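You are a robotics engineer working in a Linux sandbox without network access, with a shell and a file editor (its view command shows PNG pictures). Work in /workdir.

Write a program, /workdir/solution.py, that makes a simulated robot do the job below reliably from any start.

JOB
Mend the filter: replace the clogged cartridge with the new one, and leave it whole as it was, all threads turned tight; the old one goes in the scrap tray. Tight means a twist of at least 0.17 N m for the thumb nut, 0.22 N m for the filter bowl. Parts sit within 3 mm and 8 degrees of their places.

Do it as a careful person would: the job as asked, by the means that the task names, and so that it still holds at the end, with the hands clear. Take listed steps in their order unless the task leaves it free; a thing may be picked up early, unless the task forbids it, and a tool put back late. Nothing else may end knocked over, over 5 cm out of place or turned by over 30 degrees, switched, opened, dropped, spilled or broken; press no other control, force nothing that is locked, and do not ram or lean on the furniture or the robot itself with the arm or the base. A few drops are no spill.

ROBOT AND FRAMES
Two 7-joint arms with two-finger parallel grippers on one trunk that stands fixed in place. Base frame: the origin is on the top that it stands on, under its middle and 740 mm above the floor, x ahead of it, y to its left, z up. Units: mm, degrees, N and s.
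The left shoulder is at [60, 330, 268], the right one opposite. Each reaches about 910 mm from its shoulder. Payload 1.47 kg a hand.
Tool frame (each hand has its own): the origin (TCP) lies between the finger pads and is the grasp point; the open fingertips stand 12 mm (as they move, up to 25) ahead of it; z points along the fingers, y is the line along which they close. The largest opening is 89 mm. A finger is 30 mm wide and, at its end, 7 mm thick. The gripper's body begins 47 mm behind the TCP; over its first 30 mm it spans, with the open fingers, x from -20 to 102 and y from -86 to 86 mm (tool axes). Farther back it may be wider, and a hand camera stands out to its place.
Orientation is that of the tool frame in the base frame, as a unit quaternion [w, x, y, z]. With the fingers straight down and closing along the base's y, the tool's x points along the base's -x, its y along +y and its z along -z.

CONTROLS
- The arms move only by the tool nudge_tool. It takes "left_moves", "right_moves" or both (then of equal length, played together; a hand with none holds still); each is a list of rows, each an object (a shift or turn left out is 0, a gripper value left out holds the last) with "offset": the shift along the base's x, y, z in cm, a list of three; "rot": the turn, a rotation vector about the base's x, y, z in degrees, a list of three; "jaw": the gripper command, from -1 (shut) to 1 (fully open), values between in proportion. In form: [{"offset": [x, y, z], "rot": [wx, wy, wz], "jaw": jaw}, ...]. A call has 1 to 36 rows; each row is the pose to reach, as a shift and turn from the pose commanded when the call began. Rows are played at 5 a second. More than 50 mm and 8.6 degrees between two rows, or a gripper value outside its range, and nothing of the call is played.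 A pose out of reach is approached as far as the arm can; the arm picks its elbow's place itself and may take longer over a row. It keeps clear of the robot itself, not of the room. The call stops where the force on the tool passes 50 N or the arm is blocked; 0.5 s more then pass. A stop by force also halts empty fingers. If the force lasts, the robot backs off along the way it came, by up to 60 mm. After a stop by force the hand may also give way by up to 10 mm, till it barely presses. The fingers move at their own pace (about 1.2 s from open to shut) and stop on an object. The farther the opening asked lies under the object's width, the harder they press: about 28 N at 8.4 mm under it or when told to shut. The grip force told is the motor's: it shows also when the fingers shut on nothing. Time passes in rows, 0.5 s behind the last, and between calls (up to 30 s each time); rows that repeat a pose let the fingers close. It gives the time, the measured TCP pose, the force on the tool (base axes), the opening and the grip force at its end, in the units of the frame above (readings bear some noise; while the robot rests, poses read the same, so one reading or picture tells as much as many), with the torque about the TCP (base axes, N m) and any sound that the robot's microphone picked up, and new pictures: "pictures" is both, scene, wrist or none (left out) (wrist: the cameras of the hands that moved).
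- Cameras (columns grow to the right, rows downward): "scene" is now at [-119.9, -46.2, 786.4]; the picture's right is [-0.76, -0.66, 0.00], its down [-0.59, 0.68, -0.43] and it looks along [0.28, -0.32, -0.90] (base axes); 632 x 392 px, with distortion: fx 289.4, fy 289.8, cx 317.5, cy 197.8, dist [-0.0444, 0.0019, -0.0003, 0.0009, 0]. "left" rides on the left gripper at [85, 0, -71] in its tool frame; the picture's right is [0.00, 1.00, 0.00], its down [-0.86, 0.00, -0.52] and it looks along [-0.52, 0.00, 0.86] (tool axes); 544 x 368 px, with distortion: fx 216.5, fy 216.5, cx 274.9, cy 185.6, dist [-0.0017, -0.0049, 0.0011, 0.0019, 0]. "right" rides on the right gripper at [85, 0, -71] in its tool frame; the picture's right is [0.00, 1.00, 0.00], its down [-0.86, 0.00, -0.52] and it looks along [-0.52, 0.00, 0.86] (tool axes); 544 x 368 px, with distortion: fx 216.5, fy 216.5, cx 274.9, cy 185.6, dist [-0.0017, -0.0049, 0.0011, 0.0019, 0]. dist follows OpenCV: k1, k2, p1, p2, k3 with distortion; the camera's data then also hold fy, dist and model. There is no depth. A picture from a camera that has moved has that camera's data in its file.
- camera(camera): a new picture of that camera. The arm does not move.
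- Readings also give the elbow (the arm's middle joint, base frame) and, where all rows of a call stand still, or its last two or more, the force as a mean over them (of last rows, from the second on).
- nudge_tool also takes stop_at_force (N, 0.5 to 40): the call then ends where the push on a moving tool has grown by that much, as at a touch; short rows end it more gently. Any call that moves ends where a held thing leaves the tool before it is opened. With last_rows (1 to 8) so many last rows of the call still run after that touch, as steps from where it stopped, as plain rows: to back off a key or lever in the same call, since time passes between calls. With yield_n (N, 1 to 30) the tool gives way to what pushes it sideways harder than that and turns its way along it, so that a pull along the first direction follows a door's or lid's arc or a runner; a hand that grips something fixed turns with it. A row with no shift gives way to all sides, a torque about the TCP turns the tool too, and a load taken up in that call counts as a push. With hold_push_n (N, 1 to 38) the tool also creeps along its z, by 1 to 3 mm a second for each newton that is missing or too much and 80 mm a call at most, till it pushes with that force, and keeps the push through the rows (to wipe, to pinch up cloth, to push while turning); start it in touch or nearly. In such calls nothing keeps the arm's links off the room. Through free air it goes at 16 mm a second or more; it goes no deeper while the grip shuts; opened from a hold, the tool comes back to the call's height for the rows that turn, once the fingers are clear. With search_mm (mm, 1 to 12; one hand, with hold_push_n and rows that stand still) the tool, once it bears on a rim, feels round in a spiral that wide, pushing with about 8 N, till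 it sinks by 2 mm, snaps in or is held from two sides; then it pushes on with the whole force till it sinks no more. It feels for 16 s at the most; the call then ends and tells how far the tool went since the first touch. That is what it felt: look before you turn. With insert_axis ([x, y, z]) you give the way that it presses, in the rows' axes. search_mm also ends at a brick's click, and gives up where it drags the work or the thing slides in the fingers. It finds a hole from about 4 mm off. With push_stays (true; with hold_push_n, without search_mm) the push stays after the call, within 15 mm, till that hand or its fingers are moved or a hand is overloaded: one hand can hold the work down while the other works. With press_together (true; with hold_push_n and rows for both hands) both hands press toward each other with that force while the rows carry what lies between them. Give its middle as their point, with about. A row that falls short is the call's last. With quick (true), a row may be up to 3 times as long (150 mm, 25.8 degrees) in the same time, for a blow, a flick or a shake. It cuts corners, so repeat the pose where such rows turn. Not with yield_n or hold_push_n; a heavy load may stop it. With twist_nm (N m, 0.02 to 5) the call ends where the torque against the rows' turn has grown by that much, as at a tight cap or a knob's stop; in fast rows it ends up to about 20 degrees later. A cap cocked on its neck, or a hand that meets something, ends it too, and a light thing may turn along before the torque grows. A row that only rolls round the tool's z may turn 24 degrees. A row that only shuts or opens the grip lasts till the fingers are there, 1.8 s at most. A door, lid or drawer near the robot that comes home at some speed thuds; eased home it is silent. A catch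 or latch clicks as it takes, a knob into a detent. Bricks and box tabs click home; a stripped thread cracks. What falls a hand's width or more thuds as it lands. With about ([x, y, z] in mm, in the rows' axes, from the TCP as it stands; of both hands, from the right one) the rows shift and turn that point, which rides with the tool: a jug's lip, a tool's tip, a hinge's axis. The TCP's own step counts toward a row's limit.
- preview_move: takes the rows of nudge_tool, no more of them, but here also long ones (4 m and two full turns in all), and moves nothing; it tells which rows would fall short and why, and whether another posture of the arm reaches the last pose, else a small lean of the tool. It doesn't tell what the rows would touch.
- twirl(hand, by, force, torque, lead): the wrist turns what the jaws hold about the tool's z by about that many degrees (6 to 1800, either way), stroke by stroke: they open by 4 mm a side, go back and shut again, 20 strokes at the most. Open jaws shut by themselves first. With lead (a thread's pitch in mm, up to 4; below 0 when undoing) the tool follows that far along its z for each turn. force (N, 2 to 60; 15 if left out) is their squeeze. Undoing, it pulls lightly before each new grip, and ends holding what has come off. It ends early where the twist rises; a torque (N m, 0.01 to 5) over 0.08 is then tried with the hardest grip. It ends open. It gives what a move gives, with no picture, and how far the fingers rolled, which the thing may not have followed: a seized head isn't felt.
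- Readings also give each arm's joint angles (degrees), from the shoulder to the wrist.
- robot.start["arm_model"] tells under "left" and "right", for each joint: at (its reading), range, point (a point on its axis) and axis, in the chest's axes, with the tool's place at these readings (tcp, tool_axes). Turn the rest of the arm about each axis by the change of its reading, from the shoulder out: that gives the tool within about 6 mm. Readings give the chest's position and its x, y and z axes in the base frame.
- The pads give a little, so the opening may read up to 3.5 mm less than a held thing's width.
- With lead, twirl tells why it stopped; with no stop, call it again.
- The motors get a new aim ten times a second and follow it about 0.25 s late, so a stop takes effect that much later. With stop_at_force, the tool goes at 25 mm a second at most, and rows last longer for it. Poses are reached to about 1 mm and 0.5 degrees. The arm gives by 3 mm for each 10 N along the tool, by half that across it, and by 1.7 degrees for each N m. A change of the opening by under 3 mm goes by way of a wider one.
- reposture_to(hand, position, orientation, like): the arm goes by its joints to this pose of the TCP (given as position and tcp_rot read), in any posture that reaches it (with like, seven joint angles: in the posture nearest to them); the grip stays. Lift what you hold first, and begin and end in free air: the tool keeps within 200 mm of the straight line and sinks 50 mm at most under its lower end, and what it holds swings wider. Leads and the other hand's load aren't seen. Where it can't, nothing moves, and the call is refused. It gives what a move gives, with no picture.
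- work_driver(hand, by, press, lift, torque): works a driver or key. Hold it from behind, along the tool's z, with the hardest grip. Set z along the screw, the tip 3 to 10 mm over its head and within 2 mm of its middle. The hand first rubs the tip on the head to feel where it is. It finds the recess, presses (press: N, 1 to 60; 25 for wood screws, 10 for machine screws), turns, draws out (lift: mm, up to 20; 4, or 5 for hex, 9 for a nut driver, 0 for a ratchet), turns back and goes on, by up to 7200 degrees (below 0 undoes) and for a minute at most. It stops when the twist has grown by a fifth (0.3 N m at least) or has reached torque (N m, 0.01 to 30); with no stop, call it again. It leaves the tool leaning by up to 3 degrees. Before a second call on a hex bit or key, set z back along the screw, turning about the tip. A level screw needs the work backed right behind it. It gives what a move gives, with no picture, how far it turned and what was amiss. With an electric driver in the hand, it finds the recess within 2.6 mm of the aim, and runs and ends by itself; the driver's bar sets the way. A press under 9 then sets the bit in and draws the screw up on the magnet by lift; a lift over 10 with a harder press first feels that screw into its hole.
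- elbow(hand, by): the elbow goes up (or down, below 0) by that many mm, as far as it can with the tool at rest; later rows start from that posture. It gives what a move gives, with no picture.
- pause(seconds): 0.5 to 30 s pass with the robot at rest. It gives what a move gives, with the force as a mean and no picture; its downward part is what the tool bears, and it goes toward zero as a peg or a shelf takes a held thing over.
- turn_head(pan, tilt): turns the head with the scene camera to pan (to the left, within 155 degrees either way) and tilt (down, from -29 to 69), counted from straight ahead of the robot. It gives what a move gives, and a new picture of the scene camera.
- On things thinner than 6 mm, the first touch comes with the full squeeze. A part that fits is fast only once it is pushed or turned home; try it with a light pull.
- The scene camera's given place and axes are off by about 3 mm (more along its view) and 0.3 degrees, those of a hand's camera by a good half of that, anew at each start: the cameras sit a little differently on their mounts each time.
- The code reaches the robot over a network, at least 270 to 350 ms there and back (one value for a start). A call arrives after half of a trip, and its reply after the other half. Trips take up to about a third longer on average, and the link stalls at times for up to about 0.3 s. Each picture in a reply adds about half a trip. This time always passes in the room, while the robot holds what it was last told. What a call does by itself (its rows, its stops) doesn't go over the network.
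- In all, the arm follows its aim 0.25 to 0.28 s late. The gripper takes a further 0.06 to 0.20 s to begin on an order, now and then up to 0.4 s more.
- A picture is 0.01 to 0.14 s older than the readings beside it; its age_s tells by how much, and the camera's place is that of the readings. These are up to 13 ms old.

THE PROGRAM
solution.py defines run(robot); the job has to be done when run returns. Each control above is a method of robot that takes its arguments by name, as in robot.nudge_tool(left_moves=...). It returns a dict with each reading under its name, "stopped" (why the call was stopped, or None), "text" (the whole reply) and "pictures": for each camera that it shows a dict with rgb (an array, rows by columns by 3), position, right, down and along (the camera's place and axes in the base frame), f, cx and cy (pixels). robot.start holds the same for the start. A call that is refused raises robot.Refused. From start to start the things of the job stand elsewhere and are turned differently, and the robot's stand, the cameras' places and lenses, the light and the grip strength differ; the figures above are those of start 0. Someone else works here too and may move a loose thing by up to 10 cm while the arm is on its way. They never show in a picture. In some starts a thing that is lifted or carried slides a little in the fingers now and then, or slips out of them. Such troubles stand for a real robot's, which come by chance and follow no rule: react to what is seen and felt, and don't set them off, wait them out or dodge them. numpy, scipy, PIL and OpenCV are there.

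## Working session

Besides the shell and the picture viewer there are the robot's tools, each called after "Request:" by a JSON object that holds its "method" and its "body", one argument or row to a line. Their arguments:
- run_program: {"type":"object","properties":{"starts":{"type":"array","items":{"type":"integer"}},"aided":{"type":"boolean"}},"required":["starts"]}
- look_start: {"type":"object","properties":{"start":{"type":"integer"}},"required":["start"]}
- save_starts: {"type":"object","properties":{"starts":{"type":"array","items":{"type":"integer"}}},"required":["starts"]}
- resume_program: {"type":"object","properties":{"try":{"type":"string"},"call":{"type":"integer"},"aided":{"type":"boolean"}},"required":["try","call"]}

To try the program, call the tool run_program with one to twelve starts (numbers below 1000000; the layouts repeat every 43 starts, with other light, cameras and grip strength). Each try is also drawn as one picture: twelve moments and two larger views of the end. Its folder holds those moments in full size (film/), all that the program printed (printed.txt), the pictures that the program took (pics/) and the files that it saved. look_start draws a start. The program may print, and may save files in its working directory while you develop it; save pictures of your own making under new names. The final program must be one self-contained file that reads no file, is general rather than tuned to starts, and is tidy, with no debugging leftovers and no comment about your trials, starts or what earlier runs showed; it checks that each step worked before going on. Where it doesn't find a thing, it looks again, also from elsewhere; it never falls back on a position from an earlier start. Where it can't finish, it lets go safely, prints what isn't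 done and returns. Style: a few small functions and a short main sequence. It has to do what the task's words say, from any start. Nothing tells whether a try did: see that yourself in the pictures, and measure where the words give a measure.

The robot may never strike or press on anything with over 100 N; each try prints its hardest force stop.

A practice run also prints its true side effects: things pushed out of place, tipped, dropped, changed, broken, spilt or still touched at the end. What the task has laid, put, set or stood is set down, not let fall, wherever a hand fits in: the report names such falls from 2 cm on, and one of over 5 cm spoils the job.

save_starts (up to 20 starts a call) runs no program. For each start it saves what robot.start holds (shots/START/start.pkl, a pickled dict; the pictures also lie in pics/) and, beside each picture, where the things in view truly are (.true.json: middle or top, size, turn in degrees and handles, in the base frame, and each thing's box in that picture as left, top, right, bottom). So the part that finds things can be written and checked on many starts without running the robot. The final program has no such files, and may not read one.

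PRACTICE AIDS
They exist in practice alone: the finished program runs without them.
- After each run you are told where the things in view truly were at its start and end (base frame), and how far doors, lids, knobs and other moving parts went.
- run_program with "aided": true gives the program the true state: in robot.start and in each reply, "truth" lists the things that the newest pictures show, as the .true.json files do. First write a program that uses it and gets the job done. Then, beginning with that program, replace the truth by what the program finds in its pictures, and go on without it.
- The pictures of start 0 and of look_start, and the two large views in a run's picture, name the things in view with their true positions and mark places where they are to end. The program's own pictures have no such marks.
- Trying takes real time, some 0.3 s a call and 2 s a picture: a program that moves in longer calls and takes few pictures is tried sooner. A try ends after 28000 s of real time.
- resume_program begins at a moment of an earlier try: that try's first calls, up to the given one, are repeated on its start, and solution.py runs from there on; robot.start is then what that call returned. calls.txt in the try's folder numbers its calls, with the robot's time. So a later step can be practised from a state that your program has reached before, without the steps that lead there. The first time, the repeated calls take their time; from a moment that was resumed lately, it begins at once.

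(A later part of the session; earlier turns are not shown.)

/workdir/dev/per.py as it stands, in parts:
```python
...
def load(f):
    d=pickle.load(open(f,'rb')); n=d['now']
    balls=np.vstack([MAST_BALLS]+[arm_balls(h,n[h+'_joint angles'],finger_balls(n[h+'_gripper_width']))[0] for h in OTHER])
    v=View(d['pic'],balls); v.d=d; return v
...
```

```bash
cd /workdir; cat src/3_see.py src/4_things.py
```

```text
# ---------------------------------------------------------------- seeing
TABLE_COLOUR = np.array([0.85, 1.0, 0.87], np.float32)


def ramp(value, low, high):
    return np.clip((value - low) / (high - low), 0, 1)


def colours_of(rgb):
    """How much each pixel has of each colour, from 0 to 1.

    The green table and the white gripper at the picture's lower edge set the white balance and the brightness."""
    rgb = cv2.GaussianBlur(rgb.astype(np.float32) + 1, (0, 0), 0.7)
    greenness = rgb[..., 1] / np.maximum(rgb[..., 0], rgb[..., 2]) * (rgb[..., 1] > 45)
    table = greenness > (1 + np.percentile(greenness, 96)) / 2 + 0.01
    table, gripper = np.median(rgb[table], axis=0), np.median(rgb[-12:-4, 200:350], axis=(0, 1))
    gain = (TABLE_COLOUR / table) ** 0.6 * (gripper[1] / gripper / table[1]) ** 0.4
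    hue, chroma, value = cv2.split(cv2.cvtColor(rgb * gain, cv2.COLOR_RGB2HSV))

    def tint(middle, spread, low, high):
        return ramp(abs((hue - middle + 180) % 360 - 180), spread + 4, spread - 4) * ramp(chroma, low, high)

    lit = ramp(value, 0.2, 0.35)
    green = tint(128, 32, 0.06, 0.11) * lit
    return {"green": green, "blue": tint(212, 32, 0.08, 0.4) * lit, "red": tint(358, 19, 0.15, 0.35) * lit,
            "brown": tint(31, 11, 0.4, 0.6) * lit, "yellow": tint(50, 11, 0.5, 0.7) * lit,
            "cream": tint(45, 40, 0.02, 0.07) * ramp(chroma, 0.4, 0.3) * lit, "black": ramp(value, 0.55, 0.35),
            "grey": (1 - green) * ramp(chroma, 0.35, 0.25) * lit,
            "white": ramp(value, 1.0, 1.3) * (1 - green) * ramp(chroma, 0.25, 0.15)}


class View:
    """A picture of a hand camera."""

    def __init__(self, picture, balls):
        lens = np.array([[picture["f"], 0, picture["cx"]], [0, picture.get("fy", picture["f"]), picture["cy"]], [0, 0, 1]])
        self.colours = colours_of(cv2.undistort(picture["rgb"], lens, np.array(picture.get("dist", [0.0] * 5))))
        self.origin = np.array(picture["position"], float)
        self.matrix = lens @ np.array([picture["right"], picture["down"], picture["along"]])
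        self.depth = np.zeros(picture["rgb"].shape[:2], np.float32)  # how far each pixel can see
        self.depth[3:-3, 3:-3] = 5000
        self.hide(balls)

    def hide(self, balls):
        """Note that nothing behind these balls shows."""
        rows, columns = self.depth.shape
        u, v = np.meshgrid(np.arange(1.5, columns, 4), np.arange(1.5, rows, 4))
        rays = np.dstack([u, v, np.ones_like(u)]) @ np.linalg.inv(self.matrix).T
        centres = balls[:, :3] - self.origin
        ahead, square = centres @ self.matrix[2], (centres ** 2).sum(axis=1)
        along = rays / np.linalg.norm(rays, axis=2, keepdims=True) @ centres.T
        hit = (along > 0) & (square - along ** 2 < balls[:, 3] ** 2) & (square > (1.3 * balls[:, 3]) ** 2)
        nearest = np.where(hit, ahead, 5000).min(axis=2).astype(np.float32)
        self.depth = np.minimum(self.depth, cv2.resize(nearest, (columns, rows), interpolation=cv2.INTER_NEAREST))

    def sample(self, colour, places, points=STILL[None]):
        """For the points, put at each of the places: their colour, and whether they are in view."""
        a, b = np.float32((places - self.origin) @ self.matrix.T), np.float32(points @ self.matrix.T)
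        u, v, ahead = (a[:, None, i] + b[:, i] for i in range(3))
        ahead = np.maximum(ahead, 1)
        u, v = u / ahead, v / ahead
        seen = (cv2.remap(self.depth, u, v, cv2.INTER_NEAREST) > ahead) & (ahead > 1)
        return cv2.remap(self.colours[colour], u, v, cv2.INTER_LINEAR) * seen, seen


def rings(radii, heights, count=16):
    """Points on circles about the z axis."""
    return np.array([turn("z", 360 / count * np.arange(count) + 7 * i) @ (r, 0, z)
                     for i, (r, z) in enumerate(itertools.product(radii, heights))]).reshape(-1, 3)


def lattice(xs, ys, zs=(0,)):
    return np.array(list(itertools.product(xs, ys, zs)), float)


def frame(x, y, z):
    """Points round a level rectangle with these half sides."""
    return np.vstack([lattice((-x, x), np.linspace(-y, y, 7), [z]), lattice(np.linspace(-x, x, 9), (-y, y), [z])])


def likeness(views, looks, places, R):
    """How well the pictures agree with a thing at each of the places; `looks` are its (weight, colour, points)."""
    total = 0
    for weight, colour, points in looks:
        found, seen = np.sum([np.sum(view.sample(colour, places, points @ R.T), axis=2) for view in views], axis=0)
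        doubt = 0.15 * len(points)  # what is out of view speaks neither for nor against the place
        total = total + weight * (found + 0.3 * doubt) / (seen + doubt)
    return total


def fit(views, looks, places, rotations, step, swing=0):
    """The best of the places (`step` apart) and rotations (`swing` apart), refined: (likeness, place, rotation)."""
    if not len(places):
        return -1, None, None
    while True:
        scores = np.array([likeness(views, looks, places, R) for R in rotations])
        i, j = np.unravel_index(scores.argmax(), scores.shape)
        if step < 0.7:
            return scores[i, j], places[j], rotations[i]
        step, swing = step / 2, swing / 2
        places = places[j] + step * lattice(range(-2, 3), range(-2, 3))
        rotations = turn("z", np.unique([-swing, 0, swing])) @ rotations[i]


# ---------------------------------------------------------------- the things
# Each thing's frame has its origin in the middle of its foot. Its looks are a list of (weight, colour, points).
LEVEL = np.eye(3)


@dataclass(frozen=True, eq=False)
class Part:
    name: str
    width: float
    height: float
    seat: float  # the height of its foot in the whole filter
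    reach: float  # how far below its top the fingertips go
    looks: list
    likeness: float  # pictures that agree less with its looks do not show it
    pitch: float = 0
    turns: float = 0
    twists: tuple = ()  # N m to tighten it with: the aim, then less in case that the fingers slip

    @property
    def balls(self):
        r = self.width / 2
        return balls_of([(UP * min(r / 2, self.height / 2), UP * max(self.height - r / 2, self.height / 2), 1.1 * r)])

    @property
    def hold(self):
        """The height of the TCP over its foot when it is held from straight above."""
        return self.height - self.reach + tip_length(self.width)


def solid(colour, width, height):
    """The looks of a cylinder of one colour."""
    r, ends = width / 2, (1, height - 1)
    return [(1, colour, rings([r - 1], ends, 24)), (-1, colour, rings([r + 4], (-2, height + 2), 24))]


BOWL = Part("filter bowl", 57, 118, 50, 44, [(1.5, "blue", rings([28], [2, 5, 8], 24)),
                                             (-1.5, "blue", rings([19, 36], [4], 24))], 0.1, 3, 3, (0.42, 0.3))
NUT = Part("thumb nut", 25, 13, 143, 11, solid("black", 25, 13), 0.25, 1, 6, (0.28, 0.22))
PLATE = Part("seal plate", 37, 11, 132, 9, solid("red", 37, 11), 0.25)
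OLD = Part("clogged cartridge", 40, 70, 62, 32, solid("brown", 40, 70), 0.2)
NEW = Part("new cartridge", 40, 70, 62, 32, [(1, "white", rings([11, 18], [70])), (-0.4, "white", rings([3], [70], 6)),
                                             (-0.6, "white", rings([24], [70])), (-0.5, "green", rings([17], [8, 30, 55]))], 0.3)

Fixture = namedtuple("Fixture", "name looks likeness balls")
FILTER = Fixture("filter", [(0.6, "blue", rings([27], [36, 44, 52])), (-0.4, "blue", rings([42], [44])),
                            (0.6, "red", rings([15, 17], [135, 142])), (-0.5, "red", rings([27], [137])),
                            (-0.3, "green", rings([20], [20, 80, 110]))], 0.42,
                 balls_of([((0, 0, 15), (0, 0, 45), 33), ((0, -62, 20), (0, 62, 20), 16), ((0, 0, 60), (0, 0, 152), 6)]))
TRAY = Fixture("scrap tray", [(1, "yellow", np.vstack([frame(50, 65, 4), frame(56, 71, 37)])),
                              (-1, "yellow", frame(70, 85, 38))], 0.45,
               np.vstack([np.c_[frame(57, 72, z), np.full(32, 9)] for z in (12, 31)]))
CARD_POINTS = np.vstack([lattice(np.linspace(-190, 190, 11), [y], [z]) for y, z in (
    (-78, 12), (-56, 50), (-34, 88), (-11, 126), (11, 164), (33, 202), (52, 243), (0, 5), (75, 10), (70, 70), (62, 150))])
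CARD = Fixture("leaflet", [(0.5, "cream", CARD_POINTS[::2]), (-1, "green", CARD_POINTS[::2]),
                           (0.7, "green", frame(232, 118, 0))], 0.4, np.c_[CARD_POINTS, np.full(len(CARD_POINTS), 30)])
```

```bash
cd /workdir; cat src/5_job.py; cat dev/log.py
```

```text
# ---------------------------------------------------------------- knowing where things are
RISE = 135  # the hand and what it holds travel this high, over everything that is loose
TABLE = lattice(np.arange(-350, 651, 10), np.arange(-750, 751, 10))
LYING = turn("z", np.arange(0, 360, 30)) @ turn("y", 90)
LOOKOUTS = [[(360, -400, 0), (360, -130, 0)], [(220, -60, 90), (200, -560, -90), (-100, -180, 180)]]  # x, y, yaw


class Scene:
    """The newest readings, both arms, and the pose of each thing that is on the table or in the filter."""

    def __init__(self, robot):
        self.readings = dict(robot.start)
        self.arms = {hand: Arm(robot, hand, self) for hand in OTHER}
        self.things, self.obstacles, self.lost = {}, {}, {}
        self.floor = 285  # nothing on the table is higher
        self.free = None  # for each point of TABLE, how far the table is bare around it
        self.worker = None  # the arm that works on the filter

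    axis = property(lambda self: self.place(FILTER))

    def place(self, thing):
        return self.things[thing.name][0]

    def put(self, thing, place, R=LEVEL):
        self.things[thing.name] = place, R
        self.obstacles[thing.name] = moved(thing.balls, place, R)

    def put_in_filter(self, part):
        self.put(part, self.axis + UP * part.seat)

    def in_filter(self, part):
        return part.name in self.things and self.place(part)[2] > 40

    def forget(self, thing):
        self.things.pop(thing.name, None)
        self.obstacles.pop(thing.name, None)

    def lose(self, thing, arm):
        """Note that the thing has to be looked for, first of all near this hand."""
        self.forget(thing)
        self.lost[thing.name] = thing, arm, arm.position * [1, 1, 0]

    def view(self, arm):
        picture = arm.call("camera", camera=arm.name)["pictures"][arm.name]
        fixed = [self.obstacles[name] for name in (FILTER.name, CARD.name) if name in self.obstacles]
        return View(picture, np.vstack([MAST_BALLS, arm.balls(), arm.other.balls(), *fixed]))


def look_around(scene, first=()):
    """Take pictures from ever more stands (arm, position, yaws); after each round give all pictures so far."""
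    rounds = [[(arm, np.array([x, y, 450]) * MIRROR[hand], [yaw * MIRROR[hand][1]])
               for hand, arm in scene.arms.items() for x, y, yaw in stands] for stands in LOOKOUTS]
    views = []
    for stands in [first] + rounds:
        for arm, p, yaws in stands:
            plan = arm.plan([(p, downward(yaw)) for yaw in yaws], opening=OPEN)
            if plan.clear > 10:
                arm.grip(OPEN)
                arm.hover(plan)
                views.append(scene.view(arm))
        if views:
            yield views


def table_points(scene):
    bare = TABLE[scene.free > 30]
    return TABLE[((TABLE >= bare.min(axis=0) - 40) & (TABLE <= bare.max(axis=0) + 40)).all(axis=1)]


def map_table(scene, views):
    """Note where the table is bare, and where the leaflet stands."""
    green = np.max([view.sample("green", TABLE)[0] for view in views], axis=0).reshape(101, 151) > 0.7
    green = cv2.morphologyEx(np.uint8(green), cv2.MORPH_OPEN, np.ones((3, 3)))
    scene.free = 10 * cv2.distanceTransform(np.pad(green, 1), cv2.DIST_L2, 5)[1:-1, 1:-1].ravel()
    points = table_points(scene)
    score, place, R = fit(views, CARD.looks, points[(points % 30 == 0).all(axis=1)],
                          turn("z", np.r_[45:136:15, 225:316:15]), 30, 15)
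    score, place, R = LOG.seen(CARD, score, place, R)
    if score > CARD.likeness:
        scene.put(CARD, place, R)
        for view in views:
            view.hide(scene.obstacles[CARD.name])


def fit_lying(views, part, middles, rotations, step):
    """Like `fit`, for a part that lies with its middle over one of these places."""
    looks = [(weight, colour, points - UP * part.height / 2) for weight, colour, points in part.looks]
    score, middle, R = fit(views, looks, middles * [1, 1, 0] + UP * part.width / 2, rotations, step, 30)
    return score, middle - R[:, 2] * part.height / 2, R


def find(scene, views, thing, may_lie=False):
    """Note where on the table the pictures show the thing; tell whether they do."""
    points = table_points(scene)
    fits = [fit(views, thing.looks, points, [LEVEL], 10)]
    if may_lie:
        fits.append(fit_lying(views, thing, points, LYING, 10))
    score, place, R = LOG.seen(thing, *max(fits, key=lambda found: found[0]), [f[0] for f in fits])
    if score > thing.likeness:
        scene.put(thing, place, R)
    return score > thing.likeness


def search(scene, thing, arm, near):
    """Look for a lost thing, first from three sides close by."""
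    first = [(arm, near + UP * 260, range(yaw, yaw + 120, 30)) for yaw in (0, 120, 240)]
    if not any(find(scene, views, thing, isinstance(thing, Part)) for views in look_around(scene, first)):
        raise Trouble(f"the {thing.name} is nowhere to be seen")
    del scene.lost[thing.name]


def look_at(scene, arm, thing):
    """Note where the thing is now; tell how far that is from where it was believed to be."""
    before, R = scene.things[thing.name]
    views, around = [scene.view(arm)], 5 * lattice(range(-24, 25), range(-24, 25))
    if R[2, 2] > 0.5:
        score, place, R = fit(views, thing.looks, before + around, [R], 5)
    else:
        score, place, R = fit_lying(views, thing, before + R[:, 2] * thing.height / 2 + around, [R], 5)
    score, place, R = LOG.seen(thing, score, place, R)
    if score < thing.likeness:
        scene.lose(thing, arm)
        raise Trouble(f"the {thing.name} is not where it was")
    scene.put(thing, place, R)
    return np.linalg.norm(place - before)


# ---------------------------------------------------------------- picking and setting down
def grasps(part, place, R=LEVEL, tilts=(0,)):
    """Tool poses that hold the part near its top, with the fingers closing on a level line."""
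    tools = [R @ downward(yaw) @ turn("y", tilt) for yaw in range(0, 360, 20) for tilt in tilts]
    tips = place + R[:, 2] * (part.height - part.reach)
    return [(tips - tip_length(part.width) * tool[:, 2], tool) for tool in tools
            if abs(tool[2, 1]) < 0.1 and tool[2, 2] < 0]


def grasp_plan(scene, arm, part, forearm):
    """A plan for this arm to take the part from straight above; else for either arm to take it aslant."""
    place, R = scene.things[part.name]
    if R[2, 2] > 0.5:
        for sweep in (45, 0):
            plan = arm.plan(grasps(part, place), RISE, sweep, part.width + 20, [part.name], forearm)
            if plan.clear > 6:
                return plan
        poses = grasps(part, place, R, (-40, -20, 0, 20, 40))
    else:
        tilts = (45, 55, 65, -45) if part.height > part.width else (45, 55, 65)
        poses = grasps(part, place, R, tilts)
        if part is not BOWL:  # the others are alike at both ends
            poses += grasps(part, place + R[:, 2] * part.height, R @ turn("y", 180), tilts)
    return best_of(each.plan(poses, RISE, 0, part.width + 20, [part.name]) for each in scene.arms.values())


def shut_on(scene, arm, part):
    arm.grip(0)
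    if not arm.grips(part):
        scene.lose(part, arm)
        raise Trouble(f"the fingers missed the {part.name}")


def take_hold(scene, arm, part):
    """Note that the hand holds the part."""
    place, R = scene.things[part.name]
    arm.held, arm.load = part, moved(moved(part.balls, place - arm.position, R), STILL, arm.rotation.T)
    across, _, along = R[:, 2] @ arm.rotation
    arm.tilt = np.degrees(np.arctan(-across / along))
    scene.forget(part)


def let_go(arm):
    arm.grip(arm.held.width + 16)
    arm.held, arm.load = None, NO_BALLS


def pick(scene, part, plan):
    """Lift the part if it is where it is believed to be; tell whether it was. Two crossed grips centre it."""
    arm, (believed, believed_R) = plan.arm, scene.things[part.name]
    arm.grip(part.width + 20)
    arm.hover(plan)
    if look_at(scene, arm, part) > 12:
        return False
    place, R = scene.things[part.name]
    p, R = place + R @ believed_R.T @ (plan.p - believed), R @ believed_R.T @ plan.R
    arm.move(p + UP * RISE, R)
    arm.move(p + UP * 8, R, step=5, stop_at_force=4)
    if arm.slide(p, R, step=2, stop_at_force=4):
        p = arm.position + UP * 2
        arm.move(p)
    if plan.sweep:
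        arm.roll(-45)
        shut_on(scene, arm, part)
        arm.roll(90, opening=part.width + 14)
        arm.move(p, downward(arm.yaw))
    shut_on(scene, arm, part)
    take_hold(scene, arm, part)
    arm.move(p + UP * RISE, step=10)
    LOG.peek(arm)
    return True


def free_spot(scene, arm, taker, forearm):
    """A plan to stand the held part on the table, away from its edges and from all else, where `taker` can get it."""
    part, spots, free = arm.held, TABLE[scene.free >= 40], scene.free[scene.free >= 40]
    tall = np.vstack([MAST_BALLS, *scene.obstacles.values(), *(each.balls(PARK)[:6] for each in scene.arms.values())])
    tall = tall[tall[:, 2] < 400]
    room = (np.linalg.norm(spots[:, None, :2] - tall[:, :2], axis=2) - tall[:, 3]).min(axis=1)
    merit = np.minimum(free, 80) + 2 * np.minimum(room, 110) - 0.1 * np.linalg.norm(spots - scene.axis, axis=1)
    for user in {arm, taker}:
        merit -= 2 * (abs(user.span(spots) - EASY_SPAN) - 170).clip(0)
    merit[(room < part.width / 2 + 20) | (spots[:, 0] < WORK_X[0] + 60) | (spots[:, 0] > WORK_X[1] - 60)] = -np.inf
    best = (-np.inf, None, None)
    for _ in range(12):
        if best[0] > 20 or merit.max() == -np.inf:
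            break
        spot = spots[merit.argmax()]
        plan = arm.plan(grasps(part, spot, tilts=[arm.tilt]), RISE, 0, part.width + 16)
        retake = taker.plan(grasps(part, spot), RISE, 45, part.width + 20, forearm=forearm)
        best = max(best, (min(plan.worth + abs(arm.tilt) / 3, retake.worth), plan, spot), key=lambda entry: entry[0])
        merit[np.linalg.norm(spots - spot, axis=1) < 45] = -np.inf
    if best[1] is None:
        raise Trouble(f"there is no free spot for the {part.name}")
    LOG.say('spot', part.name, best[2], round(best[0]), round(best[1].clear), _)
    return best[1:]


def stand(scene, arm, p, R, place):
    """Bring the held part down from above till it stands, let go, rise and look at it."""
    part = arm.held
    arm.move(p + UP * RISE, R, step=10)
    arm.move(p + UP * 16, step=5, stop_at_force=5)
    if not arm.slide(p - UP * 12, step=0.9, stop_at_force=3):
        raise Trouble(f"the {part.name} met no ground")
    LOG.peek(arm)
    let_go(arm)
    scene.put(part, place)
    arm.move(p + UP * RISE)
    look_at(scene, arm, part)


def set_aside(scene, arm, taker, forearm=0):
    """Stand the held part on a spot of the table that a fresh picture shows to be bare."""
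    for _ in range(4):
        plan, spot = free_spot(scene, arm, taker, forearm)
        around = np.linalg.norm(TABLE - spot, axis=1) < 50
        before, scene.free[around] = scene.free[around], 0
        arm.hover(plan)
        green, seen = scene.view(arm).sample("green", spot[None], rings([8, 20, 32], [0]))
        LOG.say('bare', round(green.sum(), 1), seen.sum())
        if green.sum() >= 0.7 * seen.sum():
            break
    stand(scene, arm, plan.p, plan.R, spot)
    scene.free[around] = before


def fetch(scene, arm, part, forearm=0):
    """Get the part into this hand, upright and held from straight above; if need be by way of a better spot."""
    for attempt in range(6):
        if scene.in_filter(part):
            holder = scene.worker
            take_off(scene, part)
        else:
            plan = grasp_plan(scene, arm, part, forearm)
            LOG.say('fetch', part.name, plan.arm.name, round(plan.clear, 1), plan.sweep, plan.q)
            holder = plan.arm
            if not pick(scene, part, plan):
                continue
        if holder is arm and abs(arm.tilt) < 5 and (abs(arm.joints[4] - forearm) < 100 or attempt > 1):
            return
        set_aside(scene, holder, arm, forearm)
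    raise Trouble(f"the {part.name} could not be picked up")


# ---------------------------------------------------------------- work on the filter
OVER_ROD = 175  # a part's foot clears the filter's rod at this height


def over_filter(scene, part):
    """Bring the working hand over the filter, where it has the most room to turn the part."""
    arm, poses = scene.worker, grasps(part, scene.axis + UP * part.seat)
    but = [FILTER.name] + [each.name for each in (OLD, NEW, PLATE, NUT, BOWL) if scene.in_filter(each)]
    plans = [arm.plan(poses, OVER_ROD - part.seat, sweep, part.width + 14, but)
             for sweep in ((75, 60, 45, 30) if part.pitch else (0,))]
    LOG.say('over', part.name, arm.name, [round(float(p.clear), 1) for p in plans])
    plan = max(plans, key=lambda plan: min(plan.clear, 2) + 0.1 * plan.sweep)
    arm.hover(plan)
    return plan


def to_axis(scene, plan, z, side=0, **options):
    """Move the hand onto the filter's axis, rolled by `side` from the middle of its sweep, or as far as it goes."""
    arm, yaw = plan.arm, yaw_of(plan.R) + side
    if abs(wrapped(yaw - arm.yaw)) > 3:
        arm.roll(wrapped(yaw - arm.yaw))
    short = wrapped(yaw - arm.yaw)
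    if abs(short) > 3:
        arm.roll(-10 * np.sign(short))
    arm.move(scene.axis + UP * z, downward(arm.yaw), **options)


def held_fast(arm):
    """Pull lightly: does a thread hold the part?"""
    return bool(arm.slide(arm.position + UP * 9, step=2, stop_at_force=8))


def unscrew(scene, part, plan):
    """Undo the part in strokes till it comes up with the hand."""
    arm, stroke, turns = plan.arm, 2 * plan.sweep, 0
    for _ in range(int((part.turns + 3) * 360 / stroke)):
        to_axis(scene, plan, part.seat + part.hold + part.pitch * min(turns, part.turns), -plan.sweep)
        shut_on(scene, arm, part)
        before = arm.yaw
        by = wrapped(yaw_of(plan.R) + plan.sweep - before)
        stopped = arm.roll(by, part.pitch * by / 360 + 0.5)
        if stopped:
            raise Trouble(f"the {part.name} does not turn ({stopped})")
        turns += wrapped(arm.yaw - before) / 360
        if not held_fast(arm):
            return
        arm.roll(wrapped(before - arm.yaw), opening=part.width + 14)
    raise Trouble(f"the {part.name} does not come off")


def take_off(scene, part):
    """Take the part off the filter and lift it clear of the rod."""
    arm = scene.worker
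    arm.grip(part.width + 14)
    plan = over_filter(scene, part)
    to_axis(scene, plan, OVER_ROD + part.hold)
    to_axis(scene, plan, part.seat + part.hold, step=5, stop_at_force=5)
    if part.pitch:
        unscrew(scene, part, plan)
    else:
        shut_on(scene, arm, part)
    scene.put(part, arm.position - UP * part.hold)
    take_hold(scene, arm, part)
    arm.move(scene.axis + UP * (OVER_ROD + part.hold), step=5, stop_at_force=15)
    LOG.peek(arm)


def lower_onto(scene, part, plan):
    """Lower the held part onto its seat, or onto the start of its thread, feeling for the way where it bears early."""
    arm, z = plan.arm, part.seat + part.pitch * part.turns + part.hold
    to_axis(scene, plan, OVER_ROD + part.hold, plan.sweep, step=10)
    LOG.peek(arm)
    for _ in range(4):
        aim = arm.position * [1, 1, 0] + UP * z
        if arm.position[2] < z + 35 or not arm.slide(aim + UP * 18, step=4, stop_at_force=3):
            arm.slide(aim - UP * 8, step=1, stop_at_force=3)
        arm.check_hold()
        LOG.peek(arm)
        before = arm.position[2]
        if before > z + 1.5:
            arm.nudge([(STILL, STILL, None)] * 4, hold_push_n=8, search_mm=6)
            arm.check_hold()
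            LOG.peek(arm)
        if arm.position[2] < z + 1.5 or before - 1 < arm.position[2] < z + 5:
            return
    raise Trouble(f"the {part.name} does not go onto the filter")


def start_thread(scene, part, plan):
    """Turn the held part about the filter's axis under a light push; its thread must then hold it."""
    arm = plan.arm
    arm.roll(-2 * plan.sweep, rate=8, hold_push_n=4, twist_nm=0.15,
             about=((scene.axis - arm.position) * [1, 1, 0]).tolist())
    LOG.peek(arm)
    if not held_fast(arm):
        raise Trouble(f"the thread of the {part.name} did not take")


def tighten(scene, part, plan):
    """Screw the part down in strokes, then turn it slowly till the twist is there."""
    arm, stroke, turns = plan.arm, 2 * plan.sweep, part.turns

    def turned_up_to(twist, by, pitch, rate):
        arm.grip(part.width + 14)
        to_axis(scene, plan, part.seat + part.hold + part.pitch * max(turns, 0), plan.sweep)
        shut_on(scene, arm, part)
        return "torque" in (arm.roll(-by, -pitch * by / 360, rate, twist_nm=twist) or "")

    for _ in range(int((part.turns + 3) * 360 / stroke)):
        turns -= stroke / 360
        if turned_up_to(0.09, stroke, part.pitch, 18) and any(turned_up_to(twist, 60, 0, 2) for twist in part.twists):
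            LOG.peek(arm)
            return arm.grip(part.width + 14)
    raise Trouble(f"the {part.name} does not get tight")


def check_seat(scene, part, plan):
    """Feel with the fingertips, on both sides of the rod, whether the part's top is where it belongs."""
    arm, opening = plan.arm, 12
    z = part.seat + part.height + tip_length(opening)
    to_axis(scene, plan, OVER_ROD + 35, step=5, stop_at_force=8)
    arm.grip(opening)
    arm.slide(scene.axis + UP * (z - 8), step=1.5, stop_at_force=3)
    off = arm.position[2] - z
    LOG.say('top', part.name, round(off, 1))
    to_axis(scene, plan, OVER_ROD + 35)
    if abs(off) > 2.5:
        raise Trouble(f"the {part.name} sits {off:.0f} mm off its seat")


# ---------------------------------------------------------------- the steps of the job
def survey(scene, _):
    """Find the filter, the tray and the new cartridge, and choose the arm that reaches the filter with more ease."""
    for views in look_around(scene):
        map_table(scene, views)
        if all([find(scene, views, thing) for thing in (FILTER, TRAY, NEW)]):
            break
    else:
        raise Trouble("the filter, the tray and the new cartridge are not all in sight")
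    for part in (OLD, PLATE, NUT, BOWL):
        scene.put_in_filter(part)
    scene.floor = RISE
    scene.worker = min(scene.arms.values(), key=lambda arm: abs(arm.span(scene.axis) - EASY_SPAN))


def feel_axis(scene, part):
    """Fingers that shut on the bowl draw the hand onto the filter's axis, along the line on which they close."""
    arm = scene.worker
    arm.grip(part.width + 24)
    plan = over_filter(scene, part)
    to_axis(scene, plan, 225, step=5, stop_at_force=5)
    look_at(scene, arm, FILTER)
    to_axis(scene, plan, 210)
    to_axis(scene, plan, part.seat + part.hold, step=5, stop_at_force=5)
    for side in (1, -1, 1, -1):
        to_axis(scene, plan, part.seat + part.hold, side * min(plan.sweep, 45))
        arm.grip(0)
        if not arm.grips(part):
            raise Trouble(f"the fingers do not find the {part.name}")
        across = arm.rotation[:, 1] * [1, 1, 0]
        scene.put(FILTER, scene.axis + across * ((arm.position - scene.axis) @ across))
        LOG.say('axis', scene.axis)
        arm.grip(part.width + 14)
    to_axis(scene, plan, OVER_ROD + part.hold)


def remove(scene, part):
    """Take the part off the filter and stand it on the table."""
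    if scene.in_filter(part):
        take_off(scene, part)
        set_aside(scene, scene.worker, scene.worker)


def tray_plan(scene, arm, part):
    """A plan to stand the part in the tray, as near its middle as the hand has room."""
    plans = [arm.plan(grasps(part, scene.place(TRAY) + shift), RISE, 0, part.width + 16, [TRAY.name, part.name])
             for shift in lattice((-18, 0, 18), (-32, 0, 32), [4])[::2]]
    return max(plans, key=lambda plan: plan.worth + 10 * (plan is plans[2]))


def scrap(scene, part):
    """Stand the part in the tray."""
    plan = max((tray_plan(scene, arm, part) for arm in scene.arms.values()),
               key=lambda plan: plan.worth + 15 * (plan.arm is scene.worker))
    if plan.q is None:
        raise Trouble("the tray is out of reach")
    arm = plan.arm
    fetch(scene, arm, part, plan.q[4])
    for _ in range(3):
        plan, believed = tray_plan(scene, arm, part), scene.place(TRAY)
        arm.hover(plan)
        if look_at(scene, arm, TRAY) < 15:
            p = plan.p + scene.place(TRAY) - believed
            return stand(scene, arm, p, plan.R, p - UP * part.hold)
    raise Trouble("the tray is not where it was")


def put_on(scene, part):
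    """Put the part in its place in the filter, and turn it tight if it has a thread."""
    fetch(scene, scene.worker, part)
    plan = over_filter(scene, part)
    lower_onto(scene, part, plan)
    if part.pitch:
        start_thread(scene, part, plan)
    let_go(scene.worker)
    scene.put_in_filter(part)
    if part.pitch:
        tighten(scene, part, plan)
    check_seat(scene, part, plan)
    LOG.peek(scene.worker)


def retreat(scene, arm):
    """Get the hand up into free air, empty. A part that has slipped out over the rod is felt for there first."""
    part, top = arm.held, arm.position * [1, 1, 0] + UP * (OVER_ROD + (arm.held.hold if arm.held else 30))
    on_axis = part and np.linalg.norm((top - scene.axis)[:2]) < 20
    if part and arm.grips(part):
        stuck = arm.position[2] < top[2] and arm.slide(top, step=5, stop_at_force=12)
        if arm.grips(part) and not (stuck and on_axis):
            return set_aside(scene, arm, scene.worker)
    if part:
        let_go(arm)
        if on_axis:
            scene.put_in_filter(part)
        else:
            scene.lose(part, arm)
    elif arm.read("grip_force") > 5:
        arm.grip(arm.opening + 14)
    if arm.position[2] < top[2]:
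        arm.slide(top, step=5, stop_at_force=12)


def insist(scene, step, part):
    """Do a step; after a trouble free the hands, look for what is lost and try again. Tell whether it was done."""
    for attempt in range(6):
        try:
            if attempt:
                for arm in scene.arms.values():
                    retreat(scene, arm)
                for lost in list(scene.lost.values()):
                    search(scene, *lost)
            step(scene, part)
            return True
        except Trouble as trouble:
            print(f"Trouble: {trouble}.")
            LOG.say('TROUBLE', trouble)
    return False


def withdraw(scene, _):
    """Leave both hands empty and well clear of the table."""
    for arm in scene.arms.values():
        retreat(scene, arm)
    for arm in sorted(scene.arms.values(), key=lambda arm: arm.position[2]):
        arm.park()


STEPS = [(survey, FILTER), (feel_axis, BOWL), (remove, BOWL), (remove, NUT), (remove, PLATE), (scrap, OLD),
         (put_on, NEW), (put_on, PLATE), (put_on, NUT), (put_on, BOWL)]


def run(robot):
    scene, undone = Scene(robot), []
    for step, thing in STEPS:
        blocked = any(name != OLD.name or scene.in_filter(OLD) for _, name in undone)
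        if blocked or not insist(scene, step, thing):
            undone.append((step.__name__.replace("_", " "), thing.name))
            scene.lost.clear()
    insist(scene, withdraw, None)
    print("Not done: " + "; ".join(map(": ".join, undone)) if undone else "The filter is mended.")


import pickle as _pk, time as _time, sys as _sys
np.set_printoptions(precision=1, suppress=True, linewidth=220)
HELP = True; SLIP = 0.0; PEEK = True
RNG = np.random.default_rng()
class Logged:
    def __init__(s, robot):
        s._r = robot; s.start = robot.start; s.Refused = robot.Refused; s.n = 0; s.truth = {}; s.f = open('log.txt', 'w'); s.np = 0; s.now = {}
        s.note(robot.start)
    def note(s, r):
        s.now.update({a: b for a, b in r.items() if a not in ('pictures', 'text')})
        for t in r.get('truth', []): s.truth[t['name']] = t
    def say(s, *a): print(*a, file=s.f, flush=True)
    def seen(s, thing, score, place, R, both=''):
        name = 'filter bowl' if thing.name == 'filter' else thing.name
        t = s.truth.get(name); both = both and np.round(np.array(both) * 100)
        if t is None:
            s.say('seen', thing.name, '%.2f' % score, place, 'lying' * int(R[2, 2] < .5), both, 'no truth'); return score, place, R
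        mid = place + R[:, 2] * getattr(thing, 'height', 0) / 2
        true = np.array(t.get('centre', t.get('top'))) * [1, 1, 0] + [0, 0, mid[2]]
        err = mid - true; lying = 45 < (t.get('tilt') or 0) < 135
        bad = np.linalg.norm(err) > (25 if thing is CARD else 10) or lying != (R[2, 2] < .5) or score < thing.likeness
        s.say('seen', thing.name, '%.2f' % score, mid, 'lying' * int(R[2, 2] < .5), both, 'err', err[:2], 'tilt', t.get('tilt'), 'BAD' * int(bad))
        if bad and HELP and not lying and thing is not CARD and t.get('centre', [0, 0, 0])[2] > 0:
            return 1, true * [1, 1, 0] + UP * (place[2] if R[2, 2] > .5 else 0), LEVEL
        return score, place, R
    def changes(s):
        now = {n: '%s(%d,%d,%d y%d t%d)' % (n[:5], *t.get('centre', t.get('top')), t.get('yaw', 0), t.get('tilt', 0)) for n, t in s.truth.items()}
        out = ' '.join(v for n, v in now.items() if s.__dict__.get('last', {}).get(n) != v); s.last = now
        return out
    def peek(s, arm):
        if not PEEK: return
        s.camera(camera=arm.name)
        t = s.truth.get(arm.held.name) if arm.held else None
        if t: s.say('   in hand', t['name'], (np.array(t['centre']) - arm.position) @ arm.rotation - [0, 0, arm.held.hold - arm.held.height / 2], 'tilt', t['tilt'])
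    def __getattr__(s, name):
        def f(**k):
            s.n += 1; t0 = _time.time()
            fr = _sys._getframe(1); names = []
            while fr and len(names) < 7:
                if fr.f_code.co_name not in ('call', 'nudge', '<lambda>', 'run', '<module>', '_run_code', '_run_module_code', 'run_path', '_run_module_as_main', 'real_run'): names.append(fr.f_code.co_name)
                fr = fr.f_back
            where = '<'.join(names[:4])
            h = k.get('hand') or k.get('camera') or ('left' if 'left_moves' in k else 'right')
            me = _sys._getframe(1).f_locals.get('self'); rows = k.get(h + '_moves')
            if SLIP and rows and me.held and len(rows) >= 8 and not {'hold_push_n', 'twist_nm'} & set(k) and k.get('stop_at_force') not in (3, 8) and 'roll' not in names and RNG.random() < SLIP:
                i = RNG.integers(2, len(rows) - 2); jaw = 2 * (me.held.width + 5) / 89 - 1
                k[h + '_moves'] = rows[:i] + [dict(row, jaw=jaw) for row in rows[i:i + 4]]
                s._r.nudge_tool(**k); s._r.pause(seconds=0.5)
                r = s._r.nudge_tool(**{h + '_moves': [dict(jaw=jaw)]}); s.note(r)
                s.say('INJECT', me.held.name, where, r[h + '_position'])
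                return dict(r, stopped='the held thing left the tool')
            try: r = getattr(s._r, name)(**k)
            except s.Refused as e:
                s.say(s.n, name, where, 'REFUSED', e); raise
            s.note(r)
            for c, p in r.get('pictures', {}).items():
                s.np += 1
                _pk.dump(dict(pic=p, cam=c, call=s.n, where=where, now=dict(s.now), known=dict(s.truth)), open(f'p{s.n:03d}{c[0]}.pkl', 'wb'))
            if h + '_position' in r and name != 'camera':
                R = Rotation.from_quat(np.roll(r[h + '_tcp_rot'], -1)).as_matrix()
                opts = {a: b for a, b in k.items() if a not in ('left_moves', 'right_moves', 'hand', 'position', 'orientation', 'like')}
                extra = {a: b for a, b in r.items() if not a.startswith(('left_', 'right_', 'chest', 'head', 'stop', 'left joints', 'right joints')) and a not in ('t', 'text', 'truth', 'pictures')}
                s.say(s.n, f"t{r['t']:.0f}", h[0], where, np.array(r[h + '_position']), 'yaw%.0f tilt%.0f' % (np.degrees(np.arctan2(R[1, 0], R[0, 0])), np.degrees(np.arccos(min(1, -R[2, 2])))),
                      'F', np.array(r.get(h + '_mean force', r[h + '_contact_force'])), 'Tz', r[h + '_torque'][2], 'w', r[h + '_gripper_width'], r[h + '_grip_force'],
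                      'q', np.round(r[h + '_joint angles']).astype(int).tolist() if name == 'reposture_to' or extra else '', ('qerr%.0f' % abs(np.array(k['like']) - r[h + '_joint angles']).max()) if 'like' in k else '',
                      opts or '', (r['stopped'] or '')[:75].replace('stopped in row', 'STOP'), str(extra)[:230] if extra else '', r.get(h + " joints allow a turn about the tool's z of", ''))
            else:
                s.say(s.n, name, h, where, s.changes() if name == 'camera' else r['text'][:300])
            return r
        return f
real_run = run
def run(robot):
    global LOG
    LOG = Logged(robot)
    t0 = _time.process_time()
    try: real_run(LOG); LOG.say('END')
    except Exception as e:
        import traceback; LOG.say('CRASH', traceback.format_exc()); print('CRASH', repr(e)[:200])
    finally: LOG.say('cpu', round(_time.process_time() - t0, 1))
```

```bash
cd /workdir; cat runs/021_start14/log.txt | cut -c1-1500 | head -30; ls dev/x*.py; cat dev/x1.py | head -60; python3 -c "
import pickle
d=pickle.load(open('runs/021_start14/prev.pkl','rb'))
print(len(d)); print(d[0]); print(d[5])
"
```

```text
1 t2 l repose<travel<park [438.6 258.  602.5] yaw109 tilt47 F [0.4 0.  0.4] Tz 0.02 w 88.7 0.0 q [-19, -42, 18, 108, 11, 65, 116] qerr0    
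2 t3 l repose<travel<park [281.2 102.8 892.7] yaw59 tilt94 F [ 0.  -1.2 -0.7] Tz 0.04 w 88.7 0.0 q [15, -42, 14, 90, 10, 36, 86] qerr1    
3 t5 l repose<travel<park [  23.7  241.7 1094.3] yaw55 tilt141 F [ 0.3 -0.8 -0.3] Tz -0.01 w 88.7 0.1 q [50, -41, 9, 72, 6, 8, 58] qerr0    
4 t8 l repose<travel<park [  19.   586.8 1109.6] yaw59 tilt171 F [-0.6  0.1 -0.4] Tz 0.02 w 88.7 0.0 q [83, -40, 1, 53, -1, -21, 37] qerr9    
5 t9 l repose<travel<park [311.4 762.7 939.6] yaw60 tilt125 F [ 0.4  0.4 -0.2] Tz 0.02 w 88.7 0.0 q [118, -41, -4, 36, 3, -51, 3] qerr4    
6 t11 r grip [317.9  38.6 366.3] yaw180 tilt0 F [-0.   0.   0.1] Tz -0.02 w 39.3 0.1 q      [300.0, -50.0]
7 t14 r repose<travel [276.7  86.5 348.7] yaw90 tilt0 F [ 0.  -0.1 -0.5] Tz 0.0 w 39.3 0.0 q [50, -2, 12, 99, 1, 83, -28] qerr16    
8 t17 r repose<travel [224.2 129.2 329.6] yaw0 tilt0 F [-0.3  0.2  0.2] Tz 0.01 w 39.3 0.1 q [53, 2, 18, 98, -1, 80, 71] qerr30    
{'stopped': None, 'text': 'right hand would fall short: row 28, 29, 30, 31, 32 (row 28: the arm would meet the other arm; short by 6.0 mm and 0.0 degrees; no clear posture reaches the last pose from here; it does with the tool turned by [0.0, 15.0, 0.0] degrees about the base axes)', 'right hand would fall short': 'row 28, 29, 30, 31, 32 (row 28: the arm would meet the other arm; short by 6.0 mm and 0.0 degrees; no clear posture reaches the last pose from here; it does with the tool turned by [0.0, 15.0, 0.0] degrees about the base axes)', 'truth': [{'name': 'new cartridge', 'centre': [127.0, -7.0, 35.0], 'size': [40.0, 40.0, 70.0], 'yaw': 57.0, 'tilt': 0, 'foot_top_z': [0.0, 70.0]}, {'name': 'seal plate', 'centre': [150.0, 220.0, 137.0], 'size': [37.0, 37.0, 11.0], 'yaw': -90.0, 'tilt': 0, 'foot_top_z': [132.0, 143.0]}, {'name': 'thumb nut', 'centre': [150.0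, 220.0, 149.0], 'size': [25.0, 25.0, 13.0], 'yaw': -90.0, 'tilt': 0, 'foot_top_z': [143.0, 156.0]}, {'name': 'filter bowl', 'centre': [150.0, 220.0, 109.0], 'size': [57.0, 57.0, 118.0], 'yaw': -90.0, 'tilt': 0, 'foot_top_z': [50.0, 168.0]}, {'name': 'clogged cartridge', 'centre': [150.0, 220.0, 97.0], 'size': [40.0, 40.0, 70.0], 'yaw': -90.0, 'tilt': 0, 'foot_top_z': [62.0, 132.0]}, {'name': 'leaflet', 'centre': [416.0, -133.0, 133.0], 'size': [420.0, 193.0, 265.0], 'yaw': -96.0, 'tilt': 0, 'foot_top_z': [0.0, 265.0]}], 'pictures': {}}
9 t29 r grip [224.6 129.  329.7] yaw0 tilt0 F [-0.2  0.  -0.1] Tz 0.01 w 71.4 0.0 q      [100.0, -240.0]
10 t30 r repose<travel [224.6 129.  329.7] yaw0 tilt0 F [ 0.  -0.4  0.1] Tz 0.02 w 71.4 0.0 q [53, 2, 18, 98, -1, 80, 70] qerr30    
11 t41 l repose<travel [ 58.5 828.9 941.3] yaw90 tilt125 F [ 0.1 -0.5 -0.5] Tz -0.01 w 88.7 0.1 q [90, -40, 1, 34, 0, -50, -1] qerr3    
12 t43 l repose<travel [-193.1  763.6  939.2] yaw120 tilt125 F [-0.4  0.9 -0.3] Tz -0.01 w 88.7 0.1 q [62, -39, 6, 34, -5, -50, -5] qerr6    
13 t45 r grip [224.6 129.1 329.6] yaw0 tilt0 F [-0.1  0.  -0.1] Tz 0.03 w 39.2 0.1 q      [100.0, -240.0]
14 t46 r repose<travel [224.6 129.1 329.6] yaw0 tilt0 F [-0.6  0.1  0.1] Tz -0.03 w 39.2 0.1 q [53, 2, 18, 98, -1, 80, 70] qerr30    
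15 t51 r grip [224.5 129.1 329.5] yaw0 tilt0 F [0.1 0.  0.1] Tz 0.0 w 71.1 0.1 q      [100.0, -240.0]
16 t53 r repose<travel [224.6 129.1 329.5] yaw0 tilt0 F [ 0.9 -1.4  0.9] Tz -0.03 w 71.1 0.0 q [53, 2, 18, 98, -1, 80, 70] qerr30    
17 t58 l repose<travel [-303.8  561.4 1020.8] yaw130 tilt140 F [ 0.2 -0.1  0.1] Tz 0.03 w 88.7 0.0 q [36, -30, 18, 24, -6, -34, -2] qerr14    
18 t60 l repose<travel [-441.5  328.2  941.4] yaw-180 tilt125 F [ 0.  -0.4  1.5] Tz -0.04 w 88.7 0.0 q [0, -40, 0, 34, 0, -49, 0] qerr1    
19 t62 r grip [224.5 129.  329.5] yaw0 tilt0 F [0.3 0.  0. ] Tz -0.01 w 39.4 0.1 q      [100.0, -240.0]
20 t63 r repose<travel [224.5 129.  329.5] yaw0 tilt0 F [-0.1 -0.4  1. ] Tz 0.04 w 39.4 0.2 q [53, 2, 18, 98, -1, 80, 70] qerr30    
21 t68 r grip [224.5 128.9 329.8] yaw0 tilt0 F [ 0.1  0.2 -0.1] Tz 0.01 w 71.4 0.0 q      [100.0, -240.0]
22 t70 r repose<travel [224.5 128.9 329.8] yaw0 tilt0 F [-0.1  0.  -0.2] Tz -0.01 w 71.4 0.1 q [53, 2, 18, 98, 0, 80, 70] qerr30    
23 t74 l repose<travel [ -78.6  279.  1094.1] yaw-160 tilt152 F [ 1.4 -0.5 -0.2] Tz -0.01 w 88.7 0.0 q [-12, -13, 1, 35, -5, -49, -4] qerr8    
24 reposture_to repose<travel REFUSED it found no way there; nothing moved
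25 t76 l repose<repose<travel [ 107.9  340.8 1105.9] yaw-150 tilt165 F [ 0.   0.8 -0.7] Tz -0.01 w 88.7 0.1 q [-16, 0, -9, 34, -2, -49, -3] qerr10    
26 t78 l repose<repose<travel [ 243.6  484.  1071.5] yaw-140 tilt178 F [ 0.5 -0.1 -0.6] Tz 0.0 w 88.7 0.1 q [-31, 14, -17, 34, 6, -50, 4] qerr18    
27 t79 l repose<travel [345.8 827.6 877.8] yaw-120 tilt155 F [-0.2  0.3  0.2] Tz 0.0 w 88.7 0.0 q [-59, 39, -4, 36, 2, -51, 2] qerr4    
28 t81 r grip [224.9 128.7 329.8] yaw0 tilt0 F [-0.   0.  -0.4] Tz 0.05 w 39.3 0.0 q      [100.0, -240.0]
29 t83 r repose<travel [224.9 128.7 329.8] yaw0 tilt0 F [ 0.3 -0.5  0.4] Tz -0.02 w 39.3 0.0 q [53, 2, 18, 98, 0, 80, 70] qerr30    
dev/x1.py
dev/x2.py


def run(robot):
    import re, pickle
    sc = Scene(robot); a = sc.arms['right']; raw = robot._r
    base = np.array([60., 330, 0]); u = np.array([90., -110, 0]); u /= np.linalg.norm(u)
    out = []
    a.other.park()
    for park in (PARK, np.array([60., -40, 0, 35, 0, -50, 0]), np.array([0., -40, 0, 35, 0, -50, 0]), np.array([-60., 40, 0, 35, 0, -50, 0])):
        a.other.travel(park)
        for opening in (39, 71):
            a.grip(opening)
            a.travel(a.plan([(base + u * 260 + UP * 330, downward(0))]).q)
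            for z in (146, 170, 205, 250, 290):
                for yaw in (-90, -60, -30, 0, 30, 60) if park is PARK else (-60, 0):
                    ds = np.r_[260, 220, np.arange(190, 100, -3)]
                    rows = [dict(offset=list((base + u * d + UP * z - a.position) / 10), rot=[0, 0, float(wrapped(yaw - a.yaw))]) for d in ds]
                    r = raw.preview_move(right_moves=rows)
                    if not out: LOG.say({k: v for k, v in r.items()})
                    out.append((a.other.joints, opening, z, yaw, ds, r['text']))
            pickle.dump(out, open('prev.pkl', 'wb'))
120
(array([118.3, -40.2,  -3.6,  35.7,   2.8, -50.3,   2.7]), 39, 146, -90, array([260, 220, 190, 187, 184, 181, 178, 175, 172, 169, 166, 163, 160,
       157, 154, 151, 148, 145, 142, 139, 136, 133, 130, 127, 124, 121,
       118, 115, 112, 109, 106, 103]), 'right hand would fall short: row 28, 29, 30, 31, 32 (row 28: the arm would meet the other arm; short by 6.0 mm and 0.0 degrees; no clear posture reaches the last pose from here; it does with the tool turned by [0.0, 15.0, 0.0] degrees about the base axes)')
(array([118.3, -40.2,  -3.6,  35.7,   2.8, -50.3,   2.7]), 39, 146, 60, array([260, 220, 190, 187, 184, 181, 178, 175, 172, 169, 166, 163, 160,
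       157, 154, 151, 148, 145, 142, 139, 136, 133, 130, 127, 124, 121,
       118, 115, 112, 109, 106, 103]), 'right hand would fall short: row 24, 25, 26, 27, 28, 29, 30, 31, 32 (row 24: the arm would meet the other arm; short by 4.0 mm and 0.0 degrees; no clear posture reaches the last pose from here; it does with the tool turned by [15.0, 26.0, 0.0] degrees about the base axes)')
```

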